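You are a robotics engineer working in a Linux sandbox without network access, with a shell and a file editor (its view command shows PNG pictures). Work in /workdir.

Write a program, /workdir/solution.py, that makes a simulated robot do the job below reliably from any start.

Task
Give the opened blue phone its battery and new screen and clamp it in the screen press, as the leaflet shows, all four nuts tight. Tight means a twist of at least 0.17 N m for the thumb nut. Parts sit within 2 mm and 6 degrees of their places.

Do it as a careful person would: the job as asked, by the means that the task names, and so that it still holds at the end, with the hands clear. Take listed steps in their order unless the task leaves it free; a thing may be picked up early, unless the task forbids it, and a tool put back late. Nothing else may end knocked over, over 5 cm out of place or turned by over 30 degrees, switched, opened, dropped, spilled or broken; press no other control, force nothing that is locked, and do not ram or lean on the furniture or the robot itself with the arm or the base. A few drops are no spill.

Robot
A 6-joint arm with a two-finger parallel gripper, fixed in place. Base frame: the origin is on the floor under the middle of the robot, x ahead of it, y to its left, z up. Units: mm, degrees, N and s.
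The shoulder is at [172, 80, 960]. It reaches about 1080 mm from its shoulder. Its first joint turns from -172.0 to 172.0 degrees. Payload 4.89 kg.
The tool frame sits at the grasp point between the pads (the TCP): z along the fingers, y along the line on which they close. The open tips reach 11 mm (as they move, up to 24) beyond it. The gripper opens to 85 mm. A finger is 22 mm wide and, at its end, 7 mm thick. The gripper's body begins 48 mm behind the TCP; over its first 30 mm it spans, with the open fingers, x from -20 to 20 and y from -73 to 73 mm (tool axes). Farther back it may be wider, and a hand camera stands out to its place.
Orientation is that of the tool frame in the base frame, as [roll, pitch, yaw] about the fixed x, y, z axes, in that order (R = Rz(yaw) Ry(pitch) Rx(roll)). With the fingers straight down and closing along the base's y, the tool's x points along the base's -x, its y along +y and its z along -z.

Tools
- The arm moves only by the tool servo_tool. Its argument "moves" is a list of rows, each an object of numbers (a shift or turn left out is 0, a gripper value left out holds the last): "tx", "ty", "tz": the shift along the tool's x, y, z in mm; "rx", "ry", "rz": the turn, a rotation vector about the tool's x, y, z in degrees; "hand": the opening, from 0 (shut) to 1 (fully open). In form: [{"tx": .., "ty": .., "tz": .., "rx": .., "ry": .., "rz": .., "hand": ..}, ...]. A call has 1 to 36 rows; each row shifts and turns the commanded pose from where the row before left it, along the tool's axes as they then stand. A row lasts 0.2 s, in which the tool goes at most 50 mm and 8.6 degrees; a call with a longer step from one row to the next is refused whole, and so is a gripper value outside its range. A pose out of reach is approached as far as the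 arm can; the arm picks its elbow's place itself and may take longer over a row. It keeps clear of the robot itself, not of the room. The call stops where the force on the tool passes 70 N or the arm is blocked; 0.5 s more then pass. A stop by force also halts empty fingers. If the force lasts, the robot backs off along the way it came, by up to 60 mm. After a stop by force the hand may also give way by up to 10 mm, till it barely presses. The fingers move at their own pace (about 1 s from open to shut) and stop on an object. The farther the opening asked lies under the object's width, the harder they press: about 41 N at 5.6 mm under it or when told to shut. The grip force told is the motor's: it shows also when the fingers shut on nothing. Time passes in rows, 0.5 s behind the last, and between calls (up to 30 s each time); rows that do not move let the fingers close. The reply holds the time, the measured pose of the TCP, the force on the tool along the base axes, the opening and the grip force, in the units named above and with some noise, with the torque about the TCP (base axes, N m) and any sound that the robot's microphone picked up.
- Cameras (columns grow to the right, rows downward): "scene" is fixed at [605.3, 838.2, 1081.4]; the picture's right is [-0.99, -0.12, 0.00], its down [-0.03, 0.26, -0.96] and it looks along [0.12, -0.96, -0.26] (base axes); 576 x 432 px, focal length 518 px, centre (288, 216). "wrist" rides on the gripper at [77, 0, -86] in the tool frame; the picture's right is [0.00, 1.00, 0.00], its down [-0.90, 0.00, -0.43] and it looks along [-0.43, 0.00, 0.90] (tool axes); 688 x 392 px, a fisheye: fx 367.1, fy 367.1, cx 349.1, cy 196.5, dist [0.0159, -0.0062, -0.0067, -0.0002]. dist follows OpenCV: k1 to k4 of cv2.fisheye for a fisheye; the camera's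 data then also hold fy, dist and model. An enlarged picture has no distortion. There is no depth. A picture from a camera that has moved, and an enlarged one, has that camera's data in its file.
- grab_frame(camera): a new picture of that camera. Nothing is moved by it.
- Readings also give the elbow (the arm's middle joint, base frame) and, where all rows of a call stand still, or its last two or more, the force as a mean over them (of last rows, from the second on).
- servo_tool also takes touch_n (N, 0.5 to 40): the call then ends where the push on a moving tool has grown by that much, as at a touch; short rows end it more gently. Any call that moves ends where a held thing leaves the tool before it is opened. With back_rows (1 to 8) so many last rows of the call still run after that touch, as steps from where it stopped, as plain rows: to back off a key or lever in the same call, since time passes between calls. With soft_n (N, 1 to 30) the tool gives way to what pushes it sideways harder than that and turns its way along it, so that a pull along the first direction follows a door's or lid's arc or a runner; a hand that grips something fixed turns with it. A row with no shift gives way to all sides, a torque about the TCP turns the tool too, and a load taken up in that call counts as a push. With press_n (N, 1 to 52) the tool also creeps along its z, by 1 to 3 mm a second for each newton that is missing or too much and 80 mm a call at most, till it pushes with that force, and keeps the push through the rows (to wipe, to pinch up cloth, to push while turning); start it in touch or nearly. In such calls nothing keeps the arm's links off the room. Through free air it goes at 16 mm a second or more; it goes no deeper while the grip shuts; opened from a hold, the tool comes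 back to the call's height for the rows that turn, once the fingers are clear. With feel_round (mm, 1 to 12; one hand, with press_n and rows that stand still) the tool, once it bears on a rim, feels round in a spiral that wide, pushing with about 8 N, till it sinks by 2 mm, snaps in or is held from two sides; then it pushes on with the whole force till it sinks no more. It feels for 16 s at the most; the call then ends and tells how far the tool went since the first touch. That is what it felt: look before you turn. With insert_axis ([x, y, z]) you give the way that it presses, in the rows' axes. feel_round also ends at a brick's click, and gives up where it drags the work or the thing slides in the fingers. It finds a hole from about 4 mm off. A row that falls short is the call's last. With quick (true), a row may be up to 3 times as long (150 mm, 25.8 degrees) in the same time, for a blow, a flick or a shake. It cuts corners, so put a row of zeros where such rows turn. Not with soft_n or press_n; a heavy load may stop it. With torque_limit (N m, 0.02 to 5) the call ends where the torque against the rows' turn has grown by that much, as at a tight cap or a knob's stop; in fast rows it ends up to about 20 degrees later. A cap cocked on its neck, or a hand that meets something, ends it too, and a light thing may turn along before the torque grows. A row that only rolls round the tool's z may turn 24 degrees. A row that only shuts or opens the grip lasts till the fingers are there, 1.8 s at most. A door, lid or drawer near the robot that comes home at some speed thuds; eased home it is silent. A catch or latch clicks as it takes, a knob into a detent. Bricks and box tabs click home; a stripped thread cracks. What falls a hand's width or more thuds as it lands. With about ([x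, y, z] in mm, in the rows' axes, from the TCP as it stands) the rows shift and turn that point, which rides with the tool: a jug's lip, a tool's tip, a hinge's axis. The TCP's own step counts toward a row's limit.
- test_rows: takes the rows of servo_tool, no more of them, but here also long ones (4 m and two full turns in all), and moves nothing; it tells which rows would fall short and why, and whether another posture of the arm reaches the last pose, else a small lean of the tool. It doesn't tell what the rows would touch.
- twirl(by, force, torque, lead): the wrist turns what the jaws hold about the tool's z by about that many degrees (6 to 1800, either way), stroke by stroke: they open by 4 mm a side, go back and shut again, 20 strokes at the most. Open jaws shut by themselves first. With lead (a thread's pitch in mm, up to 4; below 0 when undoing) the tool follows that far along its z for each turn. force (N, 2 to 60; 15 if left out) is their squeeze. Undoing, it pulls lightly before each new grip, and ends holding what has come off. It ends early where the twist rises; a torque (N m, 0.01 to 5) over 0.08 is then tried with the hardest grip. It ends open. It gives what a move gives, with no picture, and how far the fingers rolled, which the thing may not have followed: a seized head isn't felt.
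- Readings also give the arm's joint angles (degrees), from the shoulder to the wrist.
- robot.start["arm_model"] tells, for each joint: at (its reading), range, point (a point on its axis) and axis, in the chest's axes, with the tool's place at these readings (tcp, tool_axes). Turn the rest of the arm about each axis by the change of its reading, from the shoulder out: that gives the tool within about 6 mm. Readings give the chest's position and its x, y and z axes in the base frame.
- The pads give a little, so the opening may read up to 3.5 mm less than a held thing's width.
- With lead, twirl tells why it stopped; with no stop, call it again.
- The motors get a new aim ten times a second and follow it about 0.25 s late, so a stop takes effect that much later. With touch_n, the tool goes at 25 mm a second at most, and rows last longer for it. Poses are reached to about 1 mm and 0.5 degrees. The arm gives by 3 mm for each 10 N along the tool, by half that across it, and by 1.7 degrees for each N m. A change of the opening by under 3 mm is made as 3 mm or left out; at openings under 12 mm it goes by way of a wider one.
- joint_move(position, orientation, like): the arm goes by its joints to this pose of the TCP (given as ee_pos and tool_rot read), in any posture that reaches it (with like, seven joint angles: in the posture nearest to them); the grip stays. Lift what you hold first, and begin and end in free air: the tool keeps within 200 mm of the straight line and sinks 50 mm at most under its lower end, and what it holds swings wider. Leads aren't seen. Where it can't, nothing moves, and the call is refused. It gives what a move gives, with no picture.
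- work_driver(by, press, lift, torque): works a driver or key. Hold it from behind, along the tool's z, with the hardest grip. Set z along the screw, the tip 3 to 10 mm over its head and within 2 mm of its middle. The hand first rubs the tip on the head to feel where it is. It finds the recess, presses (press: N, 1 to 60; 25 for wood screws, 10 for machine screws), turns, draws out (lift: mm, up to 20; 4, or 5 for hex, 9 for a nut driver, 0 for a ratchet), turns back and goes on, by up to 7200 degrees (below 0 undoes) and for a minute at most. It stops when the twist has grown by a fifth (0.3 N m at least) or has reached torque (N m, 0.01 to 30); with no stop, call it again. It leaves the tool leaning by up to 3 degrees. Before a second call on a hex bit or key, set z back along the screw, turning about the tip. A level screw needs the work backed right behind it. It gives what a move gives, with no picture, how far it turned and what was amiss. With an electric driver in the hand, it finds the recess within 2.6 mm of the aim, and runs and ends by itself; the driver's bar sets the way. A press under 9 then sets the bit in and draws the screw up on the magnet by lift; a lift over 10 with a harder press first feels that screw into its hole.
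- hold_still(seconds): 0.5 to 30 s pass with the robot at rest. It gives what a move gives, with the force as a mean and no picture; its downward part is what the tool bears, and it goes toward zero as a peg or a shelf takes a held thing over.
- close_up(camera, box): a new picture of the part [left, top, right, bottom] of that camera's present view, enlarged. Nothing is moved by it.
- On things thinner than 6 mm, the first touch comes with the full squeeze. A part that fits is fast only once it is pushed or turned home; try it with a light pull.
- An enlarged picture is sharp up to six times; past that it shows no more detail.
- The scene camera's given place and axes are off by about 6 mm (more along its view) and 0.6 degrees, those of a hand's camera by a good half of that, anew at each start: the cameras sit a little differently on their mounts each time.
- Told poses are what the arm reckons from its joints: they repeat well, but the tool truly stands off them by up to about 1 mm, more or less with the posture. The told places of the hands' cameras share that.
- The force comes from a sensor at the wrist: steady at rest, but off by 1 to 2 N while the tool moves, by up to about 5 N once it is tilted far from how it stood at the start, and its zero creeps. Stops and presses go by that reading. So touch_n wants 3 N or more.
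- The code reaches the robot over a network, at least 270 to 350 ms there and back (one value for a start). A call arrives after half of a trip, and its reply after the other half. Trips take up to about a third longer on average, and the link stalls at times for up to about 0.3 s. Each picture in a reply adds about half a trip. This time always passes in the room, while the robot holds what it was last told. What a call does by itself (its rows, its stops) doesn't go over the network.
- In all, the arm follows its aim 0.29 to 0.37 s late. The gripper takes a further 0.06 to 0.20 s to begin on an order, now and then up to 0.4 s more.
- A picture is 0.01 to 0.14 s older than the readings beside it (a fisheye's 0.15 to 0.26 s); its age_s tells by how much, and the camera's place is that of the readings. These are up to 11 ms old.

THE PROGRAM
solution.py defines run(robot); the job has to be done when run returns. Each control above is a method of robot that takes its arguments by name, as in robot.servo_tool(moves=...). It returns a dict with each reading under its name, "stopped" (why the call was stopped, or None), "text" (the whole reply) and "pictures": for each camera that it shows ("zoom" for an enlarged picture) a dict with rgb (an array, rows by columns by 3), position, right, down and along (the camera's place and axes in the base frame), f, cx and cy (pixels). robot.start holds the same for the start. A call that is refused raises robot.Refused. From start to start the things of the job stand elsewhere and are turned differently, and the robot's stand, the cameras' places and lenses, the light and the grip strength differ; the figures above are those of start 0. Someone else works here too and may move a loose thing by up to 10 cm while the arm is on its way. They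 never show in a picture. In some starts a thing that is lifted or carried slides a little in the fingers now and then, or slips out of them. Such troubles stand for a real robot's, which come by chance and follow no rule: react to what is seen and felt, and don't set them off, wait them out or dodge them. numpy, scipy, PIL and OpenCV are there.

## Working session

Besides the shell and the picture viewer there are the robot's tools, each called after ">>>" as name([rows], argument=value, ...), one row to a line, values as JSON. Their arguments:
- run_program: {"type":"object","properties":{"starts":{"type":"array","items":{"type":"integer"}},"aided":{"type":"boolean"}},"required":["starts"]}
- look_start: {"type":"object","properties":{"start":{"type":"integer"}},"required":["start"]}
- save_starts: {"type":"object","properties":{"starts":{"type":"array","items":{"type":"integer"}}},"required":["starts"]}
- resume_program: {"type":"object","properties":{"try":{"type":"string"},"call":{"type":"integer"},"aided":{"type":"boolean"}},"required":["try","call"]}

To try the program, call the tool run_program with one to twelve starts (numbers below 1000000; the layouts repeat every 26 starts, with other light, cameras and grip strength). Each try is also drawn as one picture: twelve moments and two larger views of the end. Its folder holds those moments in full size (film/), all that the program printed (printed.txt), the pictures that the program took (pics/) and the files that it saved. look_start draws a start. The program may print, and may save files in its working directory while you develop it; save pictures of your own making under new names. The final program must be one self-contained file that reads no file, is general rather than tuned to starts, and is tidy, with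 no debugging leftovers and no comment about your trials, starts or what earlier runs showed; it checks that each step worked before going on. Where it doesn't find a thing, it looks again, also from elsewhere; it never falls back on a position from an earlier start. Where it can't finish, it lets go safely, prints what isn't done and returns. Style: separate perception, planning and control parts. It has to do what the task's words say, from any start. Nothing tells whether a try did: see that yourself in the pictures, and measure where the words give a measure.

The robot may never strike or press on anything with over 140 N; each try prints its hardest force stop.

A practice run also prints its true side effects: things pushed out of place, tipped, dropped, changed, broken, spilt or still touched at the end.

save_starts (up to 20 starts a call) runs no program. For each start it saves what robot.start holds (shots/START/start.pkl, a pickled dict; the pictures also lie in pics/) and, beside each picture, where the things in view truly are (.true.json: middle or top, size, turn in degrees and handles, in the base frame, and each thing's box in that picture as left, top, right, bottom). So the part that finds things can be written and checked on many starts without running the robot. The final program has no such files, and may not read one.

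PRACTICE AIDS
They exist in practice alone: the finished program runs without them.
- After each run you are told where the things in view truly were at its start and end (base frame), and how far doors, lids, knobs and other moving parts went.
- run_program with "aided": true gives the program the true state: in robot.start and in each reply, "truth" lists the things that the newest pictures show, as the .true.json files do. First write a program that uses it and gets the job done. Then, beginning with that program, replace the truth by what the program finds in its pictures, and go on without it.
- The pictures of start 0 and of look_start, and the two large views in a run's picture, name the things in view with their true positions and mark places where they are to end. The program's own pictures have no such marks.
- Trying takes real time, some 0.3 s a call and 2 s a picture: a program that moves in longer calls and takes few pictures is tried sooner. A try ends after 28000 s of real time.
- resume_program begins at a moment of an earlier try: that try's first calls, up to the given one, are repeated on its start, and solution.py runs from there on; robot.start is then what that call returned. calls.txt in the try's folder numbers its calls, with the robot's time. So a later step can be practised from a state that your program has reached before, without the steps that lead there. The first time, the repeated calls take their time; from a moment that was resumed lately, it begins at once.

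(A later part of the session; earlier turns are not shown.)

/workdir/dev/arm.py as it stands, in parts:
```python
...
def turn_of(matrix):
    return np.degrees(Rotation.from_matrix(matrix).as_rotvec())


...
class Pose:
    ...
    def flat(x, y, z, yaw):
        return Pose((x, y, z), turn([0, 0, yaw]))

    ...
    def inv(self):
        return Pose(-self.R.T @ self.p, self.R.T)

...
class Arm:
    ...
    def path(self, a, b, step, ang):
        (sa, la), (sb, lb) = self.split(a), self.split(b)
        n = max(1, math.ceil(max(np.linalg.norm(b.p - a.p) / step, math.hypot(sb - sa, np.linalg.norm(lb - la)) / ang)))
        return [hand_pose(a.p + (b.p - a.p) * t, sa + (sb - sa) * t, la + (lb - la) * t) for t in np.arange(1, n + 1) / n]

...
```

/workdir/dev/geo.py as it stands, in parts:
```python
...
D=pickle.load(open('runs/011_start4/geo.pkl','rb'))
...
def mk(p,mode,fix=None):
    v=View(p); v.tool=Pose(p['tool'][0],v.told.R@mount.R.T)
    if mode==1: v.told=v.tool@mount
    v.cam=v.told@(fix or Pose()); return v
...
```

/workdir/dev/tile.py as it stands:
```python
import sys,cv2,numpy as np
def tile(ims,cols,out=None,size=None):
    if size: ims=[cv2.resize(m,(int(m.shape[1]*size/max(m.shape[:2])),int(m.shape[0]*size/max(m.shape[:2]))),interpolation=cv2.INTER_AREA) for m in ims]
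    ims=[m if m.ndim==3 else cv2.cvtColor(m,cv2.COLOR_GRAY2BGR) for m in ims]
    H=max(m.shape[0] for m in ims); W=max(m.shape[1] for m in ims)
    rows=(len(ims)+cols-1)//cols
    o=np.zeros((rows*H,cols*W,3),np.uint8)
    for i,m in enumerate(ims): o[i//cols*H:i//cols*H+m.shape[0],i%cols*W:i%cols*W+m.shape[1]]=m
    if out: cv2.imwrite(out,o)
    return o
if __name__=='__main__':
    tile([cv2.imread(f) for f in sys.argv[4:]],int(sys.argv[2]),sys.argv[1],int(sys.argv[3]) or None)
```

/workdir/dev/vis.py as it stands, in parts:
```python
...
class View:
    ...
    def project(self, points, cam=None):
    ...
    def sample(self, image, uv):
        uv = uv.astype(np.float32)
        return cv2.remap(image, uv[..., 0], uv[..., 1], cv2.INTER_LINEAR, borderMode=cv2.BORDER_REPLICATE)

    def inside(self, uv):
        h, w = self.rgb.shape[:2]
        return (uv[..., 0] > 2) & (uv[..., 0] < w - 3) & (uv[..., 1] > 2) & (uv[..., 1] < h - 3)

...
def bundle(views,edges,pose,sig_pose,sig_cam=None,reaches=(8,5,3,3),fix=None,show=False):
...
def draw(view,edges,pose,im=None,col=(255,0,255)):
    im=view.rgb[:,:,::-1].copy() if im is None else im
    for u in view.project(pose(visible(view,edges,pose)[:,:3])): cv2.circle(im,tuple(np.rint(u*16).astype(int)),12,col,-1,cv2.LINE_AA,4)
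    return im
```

View /tmp/a.png

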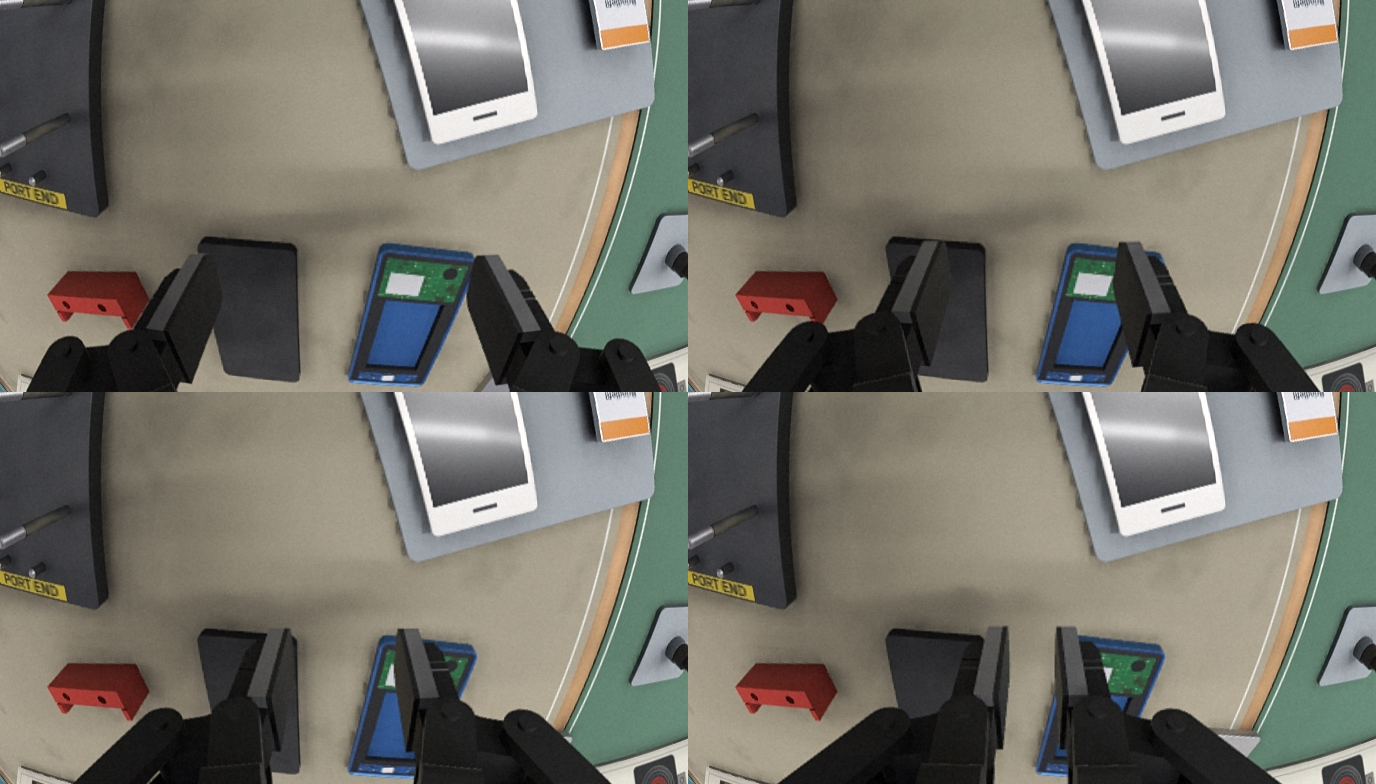

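View /tmp/b.png

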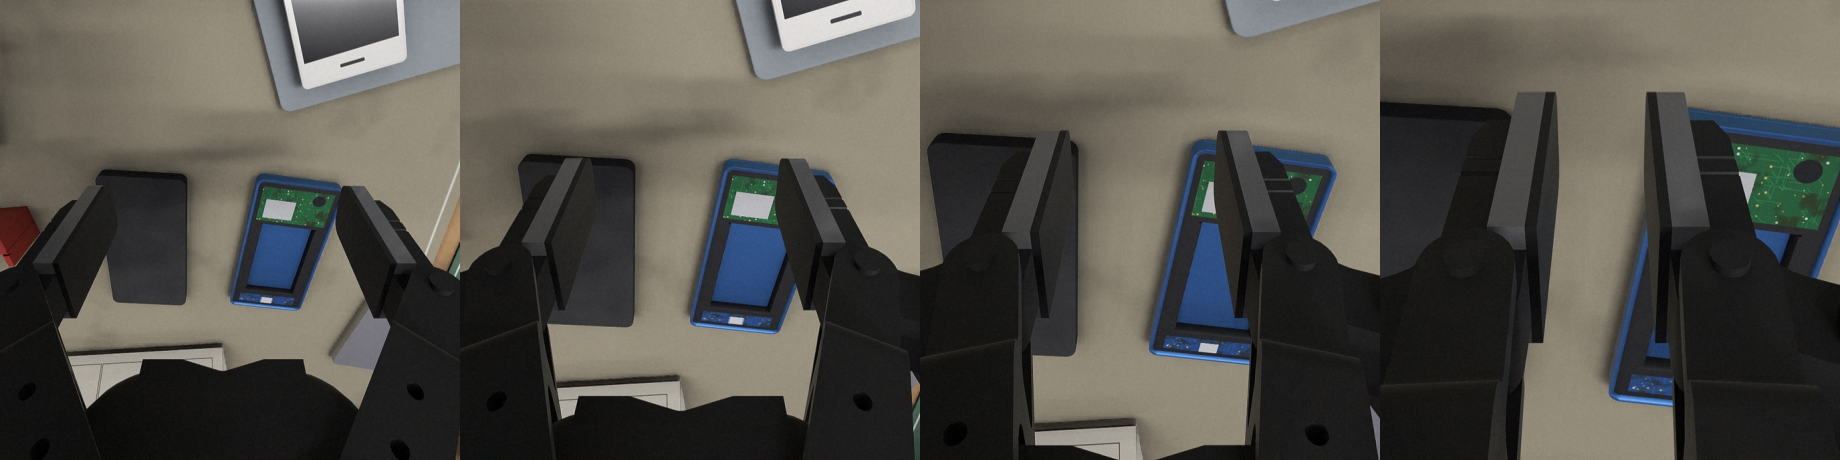

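```bash
cd /workdir; cat > /tmp/b.py <<'E'
import sys; sys.path.insert(0,'/workdir/dev')
from geo import *
# finger model in the tool frame
def fingers(w,t):
    out=[]
    for s in(-1,1):
        y=s*w/2
        def ln(a,b,n=10):
            a,b=np.array(a,float),np.array(b,float); k=(np.arange(n)+.5)/n
            return np.c_[a+(b-a)*k[:,None],np.tile((b-a)/np.linalg.norm(b-a),(n,1)),np.full(n,2)]
        out+=[ln((11,y+s*1,t),(11,y+s*6,t),6),ln((9,y,t),(-9,y,t)),ln((-11,y,t-3),(-11,y,t-25)),ln((11,y,t-2),(11,y,t-30))]
    return np.vstack(out)
for p,t in zip(D['fingers'][1::2],(11,19.1,23,24.2)):
    v=mk(p,1,fix); e=fingers(p['width'],t)
    P,q,_=bundle([v],e,v.tool,[1,1,1,0,0,1],reaches=(6,4,3,2)); d=v.tool.inv()@P; print(p['width'],d.p.round(2),turn_of(d.R).round(2),round(q,2))
    if t==19.1: cv2.imwrite('/tmp/a.png',cv2.resize(draw(v,e,P),None,fx=1.5,fy=1.5))
for f in sorted(glob.glob('runs/010*/data.pkl')):
    Q=pickle.load(open(f,'rb')); print(f)
    V=[View(p) for p in Q['survey']]
    def col(v,P):
        uv=v.project(P[None]); 
        if not v.inside(uv).all(): return None
        c=v.sample(v.log,uv).reshape(-1,3).mean(0); return np.array([c[0]-c[1],c[2]-c[1],c[1]])
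    mat=[]
    for v in V:
        L=v.log.reshape(-1,3); x=np.c_[L[:,0]-L[:,1],L[:,2]-L[:,1],L[:,1]]; m=(abs(x[:,0]-.06)<.1)&(abs(x[:,1]+.18)<.12)&(x[:,2]>4.5); mat.append(np.median(x[m],0))
    print(' mat',np.round(mat,2).tolist())
    for t in Q['truth']:
        P=Pose.flat(*t['centre'][:2],min(t['foot_top_z'][1],772 if t['name']!='press base' else 756),t['yaw'])
        pts={'press base':[(0,0),(31,-85)],'opened phone':[(0,-10),(10,35),(23,0)],'flat battery':[(0,28),(0,19)],'new screen':[(0,0),(15,-51)],'thumb nut':[(7,0)],'end stop':[(0,0)]}.get(t['name'],[(0,0)])
        for q in pts:
            print('  ',t['name'],q,[ (c-m).round(2).tolist() for v,m in zip(V,mat) if (c:=col(v,P([[*q,0]]))) is not None],[col(View(p),P([[*q,0]])).round(2).tolist() for tt,p in Q['parts'] if tt is t or tt==t])
E
python3 /tmp/b.py | sed 's/\([0-9]\.[0-9][0-9]\)[0-9]*/\1/g'
```

```text
0 <655.47 -57.84 754.71 yaw 79.86 tilt 0.00> 0.78 [0.35  0.33] [ 75.01   1.51 -82.46] [-20.07 -19.93  88.29]
1 <655.88 -58.03 755.19 yaw 79.87 tilt 0.00> 0.80 [0.34 0.17] [ 75.06   1.24 -82.83] [-20.13 -19.94  88.26]
85.2 [ 0.25 -0.03  0.17] [-0.   -0.    0.02] 0.71
58.3 [ 0.16 -0.02  0.61] [-0.   -0.    0.02] 0.69
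36.4 [ 0.03 -0.03  0.48] [-0.    0.   -0.01] 0.7
16.3 [ 0.26 -0.03  0.17] [-0.   -0.    0.01] 0.8
runs/010_start0/data.pkl
 mat [[0.01, -0.15, 5.38], [0.01, -0.15, 5.40], [0.01, -0.15, 5.30]]
   press base (0, 0) [[-0.05, 0.15, -0.56], [-0.05, 0.15, -0.54], [-0.05, 0.15, -0.63]] []
   press base (31, -85) [[-0.01, -0.30, 0.03], [-0.00, -0.46, 0.20], [0.03, -0.60, 0.20]] []
   end stop (0, 0) [[0.77, 0.01, -0.61], [0.76, 0.02, -0.60], [0.75, 0.03, -0.68]] [[0.77, -0.10, 4.26]]
   end stop (0, 0) [[0.85, -0.00, -0.89], [0.82, 0.00, -0.81], [0.81, 0.01, -0.70]] [[0.86, -0.15, 4.23]]
   thick pad (0, 0) [[-0.03, 0.15, -0.77], [-0.05, 0.14, -0.73], [-0.03, 0.14, -0.72]] [[-0.00, 0.00, 4.21]]
   top pad (0, 0) [[-0.37, -0.25, 0.00], [-0.38, -0.27, -0.02], [-0.37, -0.27, 0.01]] [[-0.37, -0.40, 5.01]]
   opened phone (0, -10) [[-0.46, 0.50, -0.25], [-0.47, 0.50, -0.20], [-0.47, 0.51, -0.23]] [[-0.43, 0.37, 4.84]]
   opened phone (10, 35) [[-0.40, -0.11, -0.43], [-0.5, -0.20, -0.34], [-0.56, -0.23, -0.28]] [[-0.46, -0.37, 4.57]]
   opened phone (23, 0) [[-0.31, 0.36, -0.81], [-0.25, 0.36, -0.56], [-0.15, 0.28, -0.64]] [[-0.01, 0.0, 4.19]]
   flat battery (0, 28) [[0.18, -0.43, -0.00], [0.18, -0.28, 0.09]] [[0.41, -0.77, 4.69]]
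   flat battery (0, 19) [[-0.01, 0.15, 0.21], [-0.01, 0.15, 0.31]] [[-0.01, -0.0, 5.15]]
   new screen (0, 0) [[-0.05, 0.14, -0.91], [-0.03, 0.11, 0.10], [-0.03, 0.10, 0.20]] [[-0.01, 0.03, 3.84]]
   new screen (15, -51) [[-0.01, 0.15, 0.20], [-0.01, 0.15, 0.31]] [[-0.01, -0.03, 5.42]]
   press plate (0, 0) [[-0.01, 0.15, 0.21], [-0.05, 0.14, 0.27]] [[-0.01, -0.00, 5.26]]
   clamp bar (0, 0) [[0.05, -0.81, 0.15], [0.11, -0.81, 0.07], [0.14, -0.85, 0.07]] [[0.17, -0.81, 5.07]]
   clamp bar (0, 0) [[0.07, -0.87, 0.11], [0.07, -0.93, 0.11], [0.14, -0.95, 0.11]] [[0.17, -0.81, 5.09]]
   thumb nut (7, 0) [[-0.01, -0.23, 0.23], [0.15, -0.74, 0.02], [0.18, -0.66, -0.37]] [[0.21, -0.91, 5.07]]
   thumb nut (7, 0) [[0.18, -0.86, -0.40], [0.10, -0.77, -0.09], [0.17, -0.69, -0.25]] [[0.21, -0.87, 4.46]]
   thumb nut (7, 0) [[-0.00, -0.60, 0.20], [-0.01, -0.25, 0.21], [0.0, -0.54, 0.28]] [[0.21, -0.86, 4.76]]
   thumb nut (7, 0) [[0.17, -0.62, -0.11], [0.00, -0.58, 0.17], [0.15, -0.60, -0.07]] [[0.20, -0.86, 4.67]]
runs/010_start2/data.pkl
 mat [[0.05, -0.17, 5.17], [0.05, -0.17, 5.19], [0.05, -0.17, 5.15]]
   press base (0, 0) [[-0.05, 0.15, -0.57], [-0.07, 0.15, -0.56], [-0.05, 0.15, -0.62]] []
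   press base (31, -85) [[0.03, -0.50, 0.05], [0.03, -0.52, 0.23], [-0.02, 0.05, -0.57]] []
   end stop (0, 0) [[0.81, 0.02, -0.64], [0.66, 0.07, -0.62], [-0.11, 0.14, -0.27]] [[0.81, -0.11, 4.25]]
   end stop (0, 0) [[0.18, 0.12, -1.30], [0.74, 0.00, -0.67], [0.43, 0.0, -0.34]] [[0.89, -0.14, 4.21]]
   thick pad (0, 0) [[-0.05, 0.15, -0.74], [-0.03, 0.15, -0.75], [-0.03, 0.15, -0.75]] [[0.00, -0.01, 4.11]]
   top pad (0, 0) [[-0.40, -0.25, -0.10], [-0.38, -0.25, -0.05], [-0.40, -0.25, -0.07]] [[-0.31, -0.40, 4.88]]
   opened phone (0, -10) [[-0.41, 0.5, -0.31], [-0.47, 0.50, -0.11], [-0.47, 0.51, -0.12]] [[-0.40, 0.36, 4.80]]
   opened phone (10, 35) [[-0.18, 0.03, 0.11], [-0.47, -0.17, -0.21], [-0.57, -0.20, -0.25]] [[-0.5, -0.34, 4.44]]
   opened phone (23, 0) [[-0.46, 0.51, -0.21], [-0.37, 0.46, -0.23], [-0.07, 0.20, -0.75]] [[0.01, -0.00, 4.05]]
   flat battery (0, 28) [[0.10, -0.05, 0.21], [0.15, -0.05, 0.20]] [[0.46, -0.80, 4.69]]
   flat battery (0, 19) [[-0.05, 0.15, 0.36], [-0.05, 0.14, 0.38]] [[0.01, -0.01, 5.15]]
   new screen (0, 0) [[-0.03, 0.12, -0.33], [-0.03, 0.11, 0.05]] [[0.00, 0.01, 3.79]]
   new screen (15, -51) [[-0.05, 0.15, 0.43]] [[0.01, -0.05, 5.36]]
   press plate (0, 0) [[-0.03, 0.15, 0.23], [-0.03, 0.14, 0.25]] [[0.01, -0.01, 5.13]]
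   clamp bar (0, 0) [[0.14, -0.67, 0.14], [0.14, -0.62, 0.10], [0.14, -0.68, -0.00]] [[0.21, -0.82, 4.94]]
   clamp bar (0, 0) [[0.15, -1.0, 0.10], [0.15, -0.89, 0.12], [0.05, -0.20, 0.02]] [[0.23, -1.15, 5.07]]
   thumb nut (7, 0) [[0.20, -0.70, -1.02], [0.18, -0.74, 0.05]] [[0.27, -0.89, 4.92]]
   thumb nut (7, 0) [[0.18, -0.58, -0.46], [0.20, -0.73, -0.68], [0.15, -0.54, -0.43]] [[0.25, -0.79, 4.36]]
   thumb nut (7, 0) [[0.17, -0.73, -0.00], [-0.05, -0.37, 0.40], [0.15, -0.68, 0.18]] [[0.25, -0.86, 4.67]]
   thumb nut (7, 0) [[0.20, -0.63, -0.37], [0.17, -0.51, -0.28], [0.01, -0.01, -0.10]] [[0.25, -0.80, 4.40]]
runs/010_start23/data.pkl
 mat [[0.07, -0.15, 5.30], [0.07, -0.15, 5.23], [0.07, -0.15, 5.21]]
   press base (0, 0) [[-0.07, 0.15, -0.62], [-0.05, 0.14, -0.55], [-0.05, 0.12, -0.51]] []
   press base (31, -85) [[-0.02, -0.30, 0.07], [-0.02, -0.46, 0.25], [0.00, -0.49, 0.20]] []
   end stop (0, 0) [[0.64, 0.02, -0.5], [0.66, 0.02, -0.49], [0.69, 0.01, -0.49]] [[0.81, -0.10, 4.25]]
   end stop (0, 0) [[0.37, -0.0, -0.25], [-0.01, 0.07, -1.11], [0.70, -0.00, -0.5]] [[0.20, -0.15, 5.05]]
   thick pad (0, 0) [[-0.05, 0.15, -0.80], [-0.05, 0.14, -0.77], [-0.03, 0.14, -0.75]] [[0.01, -0.0, 4.13]]
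   top pad (0, 0) [[-0.38, -0.25, -0.07], [-0.38, -0.25, -0.10], [-0.38, -0.27, -0.05]] [[-0.31, -0.40, 4.98]]
   opened phone (0, -10) [[-0.49, 0.51, -0.37], [-0.49, 0.5, -0.25], [-0.49, 0.50, -0.23]] [[-0.40, 0.36, 4.80]]
   opened phone (10, 35) [[-0.62, -0.20, -0.34], [-0.62, -0.23, -0.31], [-0.62, -0.23, -0.27]] [[-0.49, -0.33, 4.51]]
   opened phone (23, 0) [[-0.21, 0.36, -0.82], [-0.12, 0.27, -0.83], [-0.10, 0.20, -0.81]] [[0.03, -0.0, 4.11]]
   flat battery (0, 28) [[-0.00, 0.07, -0.02], [0.07, -0.00, 0.11]] [[0.44, -0.81, 4.63]]
   flat battery (0, 19) [[0.25, -0.31, -0.10], [0.05, 0.03, 0.20]] [[0.01, -0.00, 5.09]]
   new screen (0, 0) [[-0.07, 0.18, -1.14], [-0.05, 0.12, -0.54], [-0.05, 0.12, -0.12]] [[0.0, 0.01, 3.92]]
   new screen (15, -51) [[-0.05, 0.14, 0.28], [-0.05, 0.14, 0.34]] [[0.02, -0.03, 5.36]]
   press plate (0, 0) [[-0.05, 0.15, 0.03], [-0.05, 0.15, 0.07]] [[0.01, -0.0, 5.11]]
   clamp bar (0, 0) [[0.03, -0.40, 0.11], [0.07, -0.51, 0.12], [0.11, -0.68, 0.10]] [[0.20, -0.75, 5.17]]
   clamp bar (0, 0) [[0.00, -0.37, 0.15], [0.10, -0.61, 0.09], [0.12, -0.50, 0.05]] [[0.20, -0.68, 4.94]]
   thumb nut (7, 0) [[0.07, -0.15, -0.11], [-0.01, 0.07, -1.15], [0.18, -0.36, -0.31]] [[0.28, -0.81, 4.59]]
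   thumb nut (7, 0) [[0.09, -0.61, 0.05], [-0.03, 0.07, 0.28], [-0.03, 0.00, 0.31]] [[0.25, -0.94, 5.23]]
   thumb nut (7, 0) [[0.18, -0.66, -0.37], [0.17, -0.62, -0.21], [0.14, -0.40, -0.18]] [[0.28, -0.85, 4.57]]
   thumb nut (7, 0) [[0.17, -0.73, -0.20], [0.14, -0.64, 0.00], [0.18, -0.67, -0.15]] [[0.27, -0.93, 4.96]]
runs/010_start7/data.pkl
 mat [[0.05, -0.12, 5.34], [0.05, -0.12, 5.38], [0.05, -0.12, 5.38]]
   press base (0, 0) [[-0.05, 0.15, -0.55], [-0.07, 0.15, -0.54], [-0.05, 0.17, -0.69]] []
   press base (31, -85) [[-0.00, -0.56, 0.20], [-0.02, -0.60, 0.20], [0.00, -0.67, 0.17]] []
   end stop (0, 0) [[0.81, 0.02, -0.62], [0.81, 0.01, -0.62], [-0.01, 0.11, -0.68]] [[0.77, -0.07, 4.61]]
   end stop (0, 0) [[0.60, 0.01, -0.67], [0.33, -0.09, -0.40], [-0.14, 0.14, -0.18]] [[0.81, -0.09, 4.46]]
   thick pad (0, 0) [[-0.05, 0.15, -0.72], [-0.05, 0.15, -0.69], [-0.05, 0.15, -0.68]] [[0.0, 0.01, 4.5]]
   top pad (0, 0) [[-0.38, -0.27, 0.03], [-0.40, -0.27, 0.02], [-0.40, -0.27, 0.02]] [[-0.34, -0.38, 5.23]]
   opened phone (0, -10) [[-0.47, 0.50, -0.20], [-0.47, 0.5, -0.12], [-0.47, 0.50, -0.15]] [[-0.43, 0.40, 5.11]]
   opened phone (10, 35) [[-0.58, -0.21, -0.21], [-0.60, -0.23, -0.15], [-0.66, -0.23, -0.15]] [[-0.55, -0.33, 4.76]]
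   opened phone (23, 0) [[-0.30, 0.41, -0.49], [-0.27, 0.37, -0.44], [-0.12, 0.25, -0.70]] [[0.00, 0.02, 4.42]]
   flat battery (0, 28) [[0.05, -0.17, 0.11], [-0.03, -0.03, 0.20]] [[0.43, -0.81, 4.94]]
   flat battery (0, 19) [[-0.02, 0.02, 0.21], [-0.05, 0.10, 0.23]] [[0.0, 0.00, 5.36]]
   new screen (0, 0) [[-0.03, 0.15, -0.92], [-0.05, 0.11, -0.28], [-0.03, 0.11, -0.12]] [[-0.0, 0.01, 4.23]]
   new screen (15, -51) [[-0.05, 0.12, 0.23], [-0.05, 0.12, 0.23]] [[0.0, -0.0, 5.61]]
   press plate (0, 0) [[-0.05, 0.12, 0.23], [-0.05, 0.12, 0.23]] [[0.0, 0.00, 5.36]]
   clamp bar (0, 0) [[0.03, -0.64, 0.14]] [[0.18, -0.74, 5.40]]
   clamp bar (0, 0) [[0.12, -0.70, 0.09], [0.07, -0.75, 0.11], [0.15, -0.82, 0.01]] [[0.18, -0.93, 5.36]]
   thumb nut (7, 0) [[0.18, -0.68, -0.43], [0.17, -0.68, -0.12], [0.18, -0.62, -0.31]] [[0.23, -0.80, 4.78]]
   thumb nut (7, 0) [[0.15, -0.40, -0.30], [0.12, -0.36, -0.30], [0.09, -0.21, -0.21]] [[0.25, -0.79, 4.75]]
   thumb nut (7, 0) [[0.14, -0.38, -0.25], [0.14, -0.41, -0.28], [0.07, -0.18, -0.21]] [[0.23, -0.81, 4.76]]
   thumb nut (7, 0) [[0.18, -0.57, -0.33], [0.20, -0.68, -0.38], [0.18, -0.63, -0.50]] [[0.23, -0.81, 4.82]]
```

View /tmp/a.png

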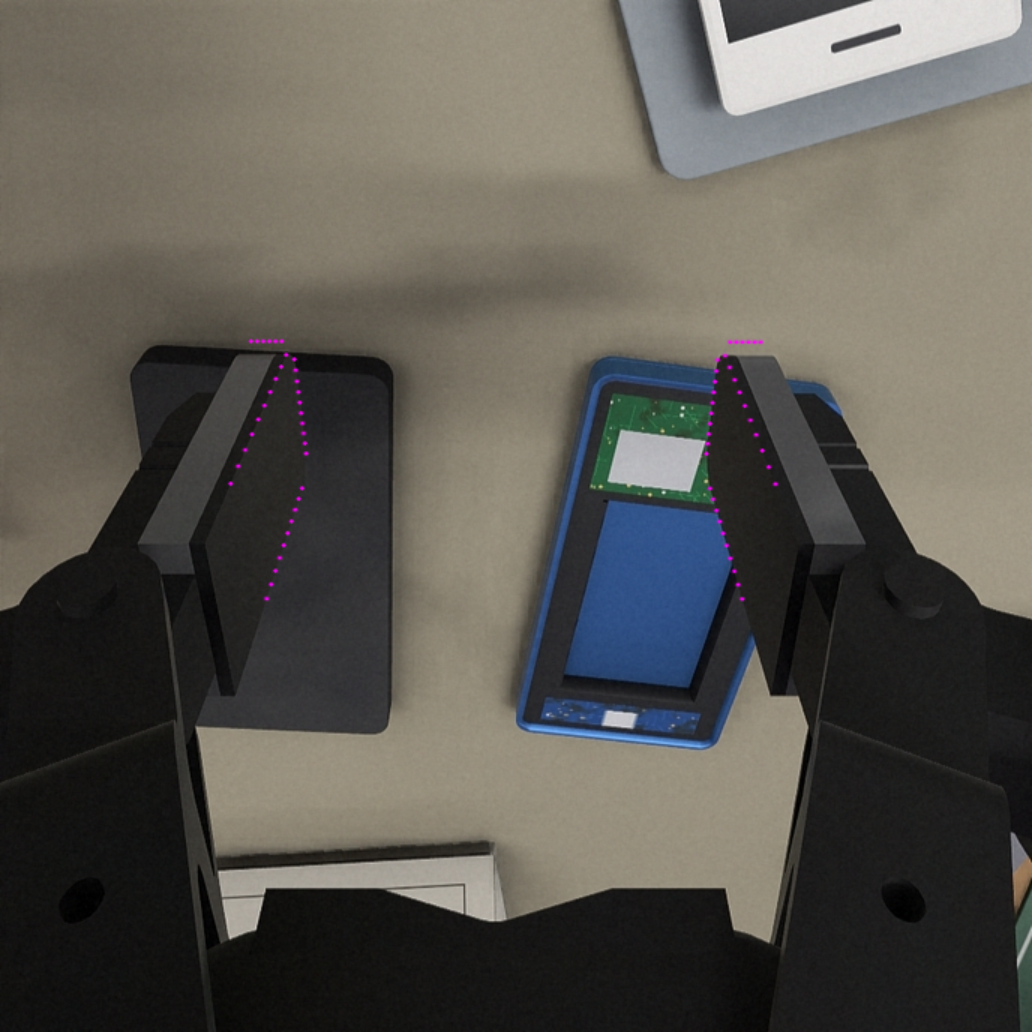

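```bash
cd /workdir; ls; ls dev runs; wc -l dev/*.py; cat dev/arm.py
```

```text
dev
pics
runs
shots
solution.py
start0
dev:
arm.py
base.py
geo.py
meas.py
tile.py
vis.py

runs:
002_start1
004_start0
005_start0
006_start0
007_start0
008_start0
009_start0
010_start0
010_start2
010_start23
010_start7
011_start4
  157 dev/arm.py
   59 dev/base.py
   48 dev/geo.py
   40 dev/meas.py
   12 dev/tile.py
  134 dev/vis.py
  450 total
import math
import numpy as np
import cv2
from scipy.spatial.transform import Rotation

UP = np.array([0.0, 0.0, 1.0])
FINGERS_DOWN = np.diag([-1.0, 1.0, -1.0])


def turn(rotvec_deg):
    return Rotation.from_rotvec(np.radians(rotvec_deg)).as_matrix()


def turn_of(matrix):
    return np.degrees(Rotation.from_matrix(matrix).as_rotvec())


def wrap(angle, period=360.0):
    return (angle + period / 2) % period - period / 2


def heading(angle):
    return np.array([math.cos(math.radians(angle)), math.sin(math.radians(angle)), 0.0])


class Pose:
    def __init__(self, p=(0, 0, 0), R=None):
        self.p = np.array(p, float)
        self.R = np.eye(3) if R is None else np.array(R, float)

    @staticmethod
    def flat(x, y, z, yaw):
        return Pose((x, y, z), turn([0, 0, yaw]))

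    def __matmul__(self, other):
        return Pose(self.p + self.R @ other.p, self.R @ other.R)

    def __call__(self, points):
        return np.asarray(points, float) @ self.R.T + self.p

    def inv(self):
        return Pose(-self.R.T @ self.p, self.R.T)

    def moved(self, shift):
        return Pose(self.p + shift, self.R)

    def raised(self, dz):
        return self.moved(UP * dz)

    @property
    def yaw(self):
        return math.degrees(math.atan2(self.R[1, 0], self.R[0, 0]))

    @property
    def tilt(self):
        return math.degrees(math.acos(min(1.0, abs(self.R[2, 2]))))

    def __repr__(self):
        return f"<{self.p[0]:.2f} {self.p[1]:.2f} {self.p[2]:.2f} yaw {self.yaw:.2f} tilt {self.tilt:.2f}>"


def hand_pose(p, spin, lean=(0, 0, 0)):
    return Pose(p, turn(lean) @ turn([0, 0, spin]) @ FINGERS_DOWN)


class Kin:
    def __init__(self, start):
        m = start["arm_model"]
        pt = np.array(m["point"]) + start["chest position"]
        ax = np.array(m["axis"]); tcp = np.array(m["tcp"]) + start["chest position"]
        self.origin = pt[0]
        n = ax[1]
        inplane = lambda v: np.linalg.norm(v - n * (v @ n))
        self.upper, self.fore = inplane(pt[3] - pt[1]), inplane(pt[4] - pt[3])
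        z = np.array(m["tool_axes"])[2]
        self.hand = float((tcp - pt[5]) @ ax[6])
        centre = tcp - self.hand * ax[6]
        self.side = float((centre - self.origin) @ n)
        self.wrist = float((pt[5] - centre) @ ax[5])

    def solve(self, pose):
        z = pose.R[:, 2]
        c = pose.p - self.hand * z - self.origin
        q1 = math.degrees(math.atan2(c[1], c[0]) - math.asin(min(1, self.side / math.hypot(c[0], c[1]))))
        n = heading(q1 + 90)
        a = np.cross(n, z); a /= np.linalg.norm(a)
        w = c + self.wrist * a
        spare = self.upper + self.fore - np.linalg.norm(w - n * (w @ n))
        q6 = math.degrees(math.atan2(np.cross(a, pose.R[:, 0]) @ z, a @ pose.R[:, 0]))
        return q1, spare, q6


class Arm:
    def __init__(self, robot):
        self.robot = robot
        self.kin = Kin(robot.start)
        self.take(robot.start)
        self.aim = self.pose

    def take(self, reply):
        self.reply = reply
        self.pose = Pose(reply["ee_pos"], Rotation.from_euler("xyz", reply["tool_rot"], degrees=True).as_matrix())
        return reply

    def split(self, pose):
        z = pose.R[:, 2]
        axis = np.cross(-UP, z); s = np.linalg.norm(axis)
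        lean = axis / s * math.degrees(math.atan2(s, -z[2])) if s > 1e-9 else np.zeros(3)
        spin = Pose(R=turn(-lean) @ pose.R @ FINGERS_DOWN).yaw
        q1, _, q6 = self.kin.solve(pose)
        return q1 - q6 + wrap(spin - (q1 - q6)), lean

    def path(self, a, b, step, ang):
        (sa, la), (sb, lb) = self.split(a), self.split(b)
        n = max(1, math.ceil(max(np.linalg.norm(b.p - a.p) / step, math.hypot(sb - sa, np.linalg.norm(lb - la)) / ang)))
        return [hand_pose(a.p + (b.p - a.p) * t, sa + (sb - sa) * t, la + (lb - la) * t) for t in np.arange(1, n + 1) / n]

    def run(self, poses, rest=0, hand=None, **kw):
        poses = list(poses) + [poses[-1]] * rest
        for i in range(0, len(poses), 36):
            rows = []
            for q in poses[i:i + 36]:
                d = self.aim.inv() @ q
                row = dict(zip(("tx", "ty", "tz", "rx", "ry", "rz"), map(float, [*d.p, *turn_of(d.R)])))
                if hand is not None: row["hand"] = hand
                rows.append(row); self.aim = q
            r = self.take(self.robot.servo_tool(moves=rows, **kw))
            if r["stopped"] or "out of reach" in r["text"]:
                self.aim = self.pose
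                break
        return r

    def go(self, b, step=40, ang=8, **kw):
        return self.run(self.path(self.aim, b, step, ang), **kw)

    def err(self, b):
        return np.round(np.r_[self.pose.p - b.p, turn_of(self.pose.R @ b.R.T)], 2)


WRIST = dict(f=367.1,cx=349.1,cy=196.5,dist=[0.0159,-0.0062,-0.0067,-0.0002])
def proj(pic,P):
    d=np.asarray(P,float)-pic['position']
    x,y,z=d@pic['right'],d@pic['down'],d@pic['along']
    if 'dist' in pic:
        r=np.hypot(x,y)+1e-9; th=np.arctan2(r,z); k=pic['dist']
        td=th*(1+k[0]*th**2+k[1]*th**4+k[2]*th**6+k[3]*th**8)
        return np.stack([pic['cx']+pic['f']*td*x/r,pic['cy']+pic['f']*td*y/r],-1)
    return np.stack([pic['cx']+pic['f']*x/z,pic['cy']+pic['f']*y/z],-1)

def zoom(a,pts):
    c=dict(WRIST); R=a.pose.R
    c['position']=a.pose([77,0,-86]); c['right']=R@[0,1,0]; c['down']=R@[-.9029,0,-.43]; c['along']=R@[-.43,0,.9029]
    uv=proj(c,pts); lo=uv.min(0); hi=uv.max(0)
    box=[int(max(0,lo[0])),int(max(0,lo[1])),int(min(688,hi[0])),int(min(392,hi[1]))]
    rep=a.robot.close_up(camera='wrist',box=box)
    p=rep['pictures']['zoom']; p['tool']=(a.pose.p,a.pose.R); p['width']=a.reply['grip_width']; p['truth']=rep.get('truth'); p['box']=box
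    return p
```

```bash
cd /workdir; cat dev/vis.py; cat dev/tile.py
```

```text
import sys; sys.path.insert(0,'/workdir/dev')
from arm import *
from scipy.ndimage import maximum_filter1d

class View:
    def __init__(self, pic, fix=None):
        self.rgb = np.ascontiguousarray(pic["rgb"])
        axes = np.column_stack([pic["right"], pic["down"], pic["along"]])
        self.told = Pose(pic["position"], Rotation.from_matrix(axes).as_matrix())
        self.cam = self.told @ (fix or Pose())
        self.f, self.centre = pic["f"], np.array([pic["cx"], pic["cy"]])
        self.dist = pic.get("dist")
        self.log = cv2.GaussianBlur(np.log(self.rgb.astype(np.float32) + 20), (0, 0), 0.8)

    def project(self, points, cam=None):
        q = (cam or self.cam).inv()(points)
        r = np.hypot(q[..., 0], q[..., 1]) + 1e-9
        if self.dist is None:
            scale = 1 / np.maximum(q[..., 2], 1e-3)
        else:
            t = np.arctan2(r, q[..., 2])
            scale = t * np.polyval([*self.dist[::-1], 1], t * t) / r
        return self.centre + self.f * q[..., :2] * scale[..., None] - 0.5

    def sample(self, image, uv):
        uv = uv.astype(np.float32)
        return cv2.remap(image, uv[..., 0], uv[..., 1], cv2.INTER_LINEAR, borderMode=cv2.BORDER_REPLICATE)

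    def inside(self, uv):
        h, w = self.rgb.shape[:2]
        return (uv[..., 0] > 2) & (uv[..., 0] < w - 3) & (uv[..., 1] > 2) & (uv[..., 1] < h - 3)

def ortho(view,pose,hx,hy,res,z=0,c=(0,0)):
    xs=np.arange(-hx,hx+1e-6,res)+c[0]; ys=np.arange(hy,-hy-1e-6,-res)+c[1]
    X,Y=np.meshgrid(xs,ys)
    return view.sample(view.rgb,view.project(pose(np.dstack([X,Y,np.full_like(X,z)]))))

# edge rows: x y z  tx ty tz  kind   (outward normal = t x up)
TOP,FOOT,MARK=0,1,2
def line(a,b,z,kind=MARK,step=2.0):
    a,b=np.array(a,float),np.array(b,float); L=np.linalg.norm(b-a); n=max(2,int(L/step))
    t=(np.arange(n)+.5)/n
    return np.c_[a+(b-a)*t[:,None],np.full(n,z),np.tile((b-a)/L,(n,1)),np.zeros(n),np.full(n,kind)]
def rect(hx,hy,z,c=(0,0),corner=1.0,kind=MARK,step=2.0):
    x,y=c; k=corner
    return np.vstack([line((x-hx+k,y-hy),(x+hx-k,y-hy),z,kind,step),line((x+hx,y-hy+k),(x+hx,y+hy-k),z,kind,step),
                      line((x+hx-k,y+hy),(x-hx+k,y+hy),z,kind,step),line((x-hx,y+hy-k),(x-hx,y-hy+k),z,kind,step)])
def ring(r,z,c=(0,0),kind=MARK,n=24):
    t=np.arange(n)*2*np.pi/n
    return np.c_[c[0]+r*np.cos(t),c[1]+r*np.sin(t),np.full(n,z),-np.sin(t),np.cos(t),np.zeros(n),np.full(n,kind)]
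def walled(edges,h):
    top=edges.copy(); top[:,6]=TOP
    foot=edges.copy(); foot[:,6]=FOOT; foot[:,2]-=h
    return np.vstack([top,foot])

def visible(view,edges,pose):
    eye=pose.inv()(view.cam.p)-edges[:,:3]
    slope=(np.cross(edges[:,3:6],UP)*eye).sum(1)/eye[:,2]
    kind=edges[:,6]
    ok=np.where(kind==FOOT,slope>0,np.where(kind==TOP,(slope<=0)|(slope>.15),True))
    ok&=view.inside(view.project(pose(edges[:,:3])))
    return edges[ok]

def profiles(view,edges,pose,reach):
    P=pose(edges[:,:3]); uv=view.project(P)
    t=view.project(P+edges[:,3:6]@pose.R.T*.1)-uv; t/=np.linalg.norm(t,axis=1)[:,None]
    n=np.c_[-t[:,1],t[:,0]]
    s=np.arange(-reach-1,reach+2)
    line_=uv[:,None]+s[None,:,None]*n[:,None]
    v=sum(view.sample(view.log,line_+k*t[:,None]) for k in(-1.5,0,1.5))/3
    g=np.linalg.norm(v[:,2:]-v[:,:-2],axis=2)
    return uv,n,g

def match(view,edges,pose,reach):
    uv,n,g=profiles(view,edges,pose,reach+1)
    mid=g[:,1:-1]; peak=(mid>=g[:,:-2])&(mid>g[:,2:])
    s=np.arange(-reach,reach+1)
    val=np.where(peak,mid/(mid+.15)*np.exp(-.5*(s/(.6*reach))**2),0)
    k=val.argmax(1); i=np.arange(len(k))
    a,b,c=g[i,k],g[i,k+1],g[i,k+2]
    off=s[k]+np.clip(.5*(a-c)/np.minimum(a-2*b+c,-1e-6),-.5,.5)
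    w=np.where(val[i,k]>0,b*b/(b*b+.08**2),0)
    return uv+off[:,None]*n,n,w

def nudged(pose,d):
    return pose@Pose(d[:3],turn(d[3:]))

def sweep(view,edges,pose,span,swing,steps=8):
    e=visible(view,edges,pose)
    px=view.f/np.linalg.norm(pose.p-view.cam.p)
    rad=np.linalg.norm(e[:,:2],axis=1).max()
    reach=int((span*1.5+rad*math.radians(swing))*px)+3
    uv,n,g=profiles(view,e,pose,reach)
    J=np.stack([((view.project(nudged(pose,np.eye(6)[k]*.1)(e[:,:3]))-uv)*n).sum(1)*10 for k in(0,1,5)])
    g=maximum_filter1d(g/(g+.15),2*int(span/steps*px*.6)+1,axis=1)
    u=np.linspace(-1,1,2*steps+1)
    G=np.stack(np.meshgrid(u*span,u*span,u*swing if swing else [0]),-1).reshape(-1,3)
    sc=g[np.arange(len(e)),np.clip(np.rint(G@J).astype(int)+reach,0,2*reach)].mean(1)
    b=G[sc.argmax()]
    return nudged(pose,np.array([b[0],b[1],0,0,0,b[2]]))

def bundle(views,edges,pose,sig_pose,sig_cam=None,reaches=(8,5,3,3),fix=None,show=False):
    fix=fix or Pose()
    sig=np.r_[sig_pose,np.zeros(6) if sig_cam is None else sig_cam]; free=np.nonzero(sig)[0]
    x=np.zeros(12)
    for reach in reaches:
        if sig_cam is not None:
            for v in views: v.cam=v.told@nudged(fix,x[6:])
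        now=nudged(pose,x[:6])
        views=[v for v in views if len(visible(v,edges,now))]; E=[visible(v,edges,now) for v in views]; M=[match(v,e,now,reach) for v,e in zip(views,E)]
        w0=np.concatenate([m[2] for m in M])
        def res(x):
            p=nudged(pose,x[:6])
            return np.concatenate([((v.project(p(e[:,:3]),v.told@nudged(fix,x[6:]) if sig_cam is not None else None)-m[0])*m[1]).sum(1) for v,e,m in zip(views,E,M)])
        r0=res(x); J=np.stack([(res(x+np.eye(12)[k]*.01)-r0)*100 for k in free],1)
        d=np.zeros(len(free))
        for _ in range(8):
            r=r0+J@d; w=w0/(1+(r/(.3*reach))**2)**2/4
            d=-np.linalg.solve(J.T@(J*w[:,None])+np.diag(sig[free]**-2.),J.T@(w*r0)+x[free]/sig[free]**2)
        x[free]+=d
    r=r0+J@d
    q=float((w0*np.exp(-.5*(r/1.2)**2)).mean())
    if show:
        i=0
        for e in E:
            rr=r[i:i+len(e)]; ww=w0[i:i+len(e)]; i+=len(e); print('   view',len(e),'med|r|',np.median(abs(rr)).round(2),'q',(ww*np.exp(-.5*(rr/1.2)**2)).mean().round(2))
    if sig_cam is not None:
        for v in views: v.cam=v.told@nudged(fix,x[6:])
    return nudged(pose,x[:6]),q,nudged(fix,x[6:])

def draw(view,edges,pose,im=None,col=(255,0,255)):
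    im=view.rgb[:,:,::-1].copy() if im is None else im
    for u in view.project(pose(visible(view,edges,pose)[:,:3])): cv2.circle(im,tuple(np.rint(u*16).astype(int)),12,col,-1,cv2.LINE_AA,4)
    return im
import sys,cv2,numpy as np
def tile(ims,cols,out=None,size=None):
    if size: ims=[cv2.resize(m,(int(m.shape[1]*size/max(m.shape[:2])),int(m.shape[0]*size/max(m.shape[:2]))),interpolation=cv2.INTER_AREA) for m in ims]
    ims=[m if m.ndim==3 else cv2.cvtColor(m,cv2.COLOR_GRAY2BGR) for m in ims]
    H=max(m.shape[0] for m in ims); W=max(m.shape[1] for m in ims)
    rows=(len(ims)+cols-1)//cols
    o=np.zeros((rows*H,cols*W,3),np.uint8)
    for i,m in enumerate(ims): o[i//cols*H:i//cols*H+m.shape[0],i%cols*W:i%cols*W+m.shape[1]]=m
    if out: cv2.imwrite(out,o)
    return o
if __name__=='__main__':
    tile([cv2.imread(f) for f in sys.argv[4:]],int(sys.argv[2]),sys.argv[1],int(sys.argv[3]) or None)
```

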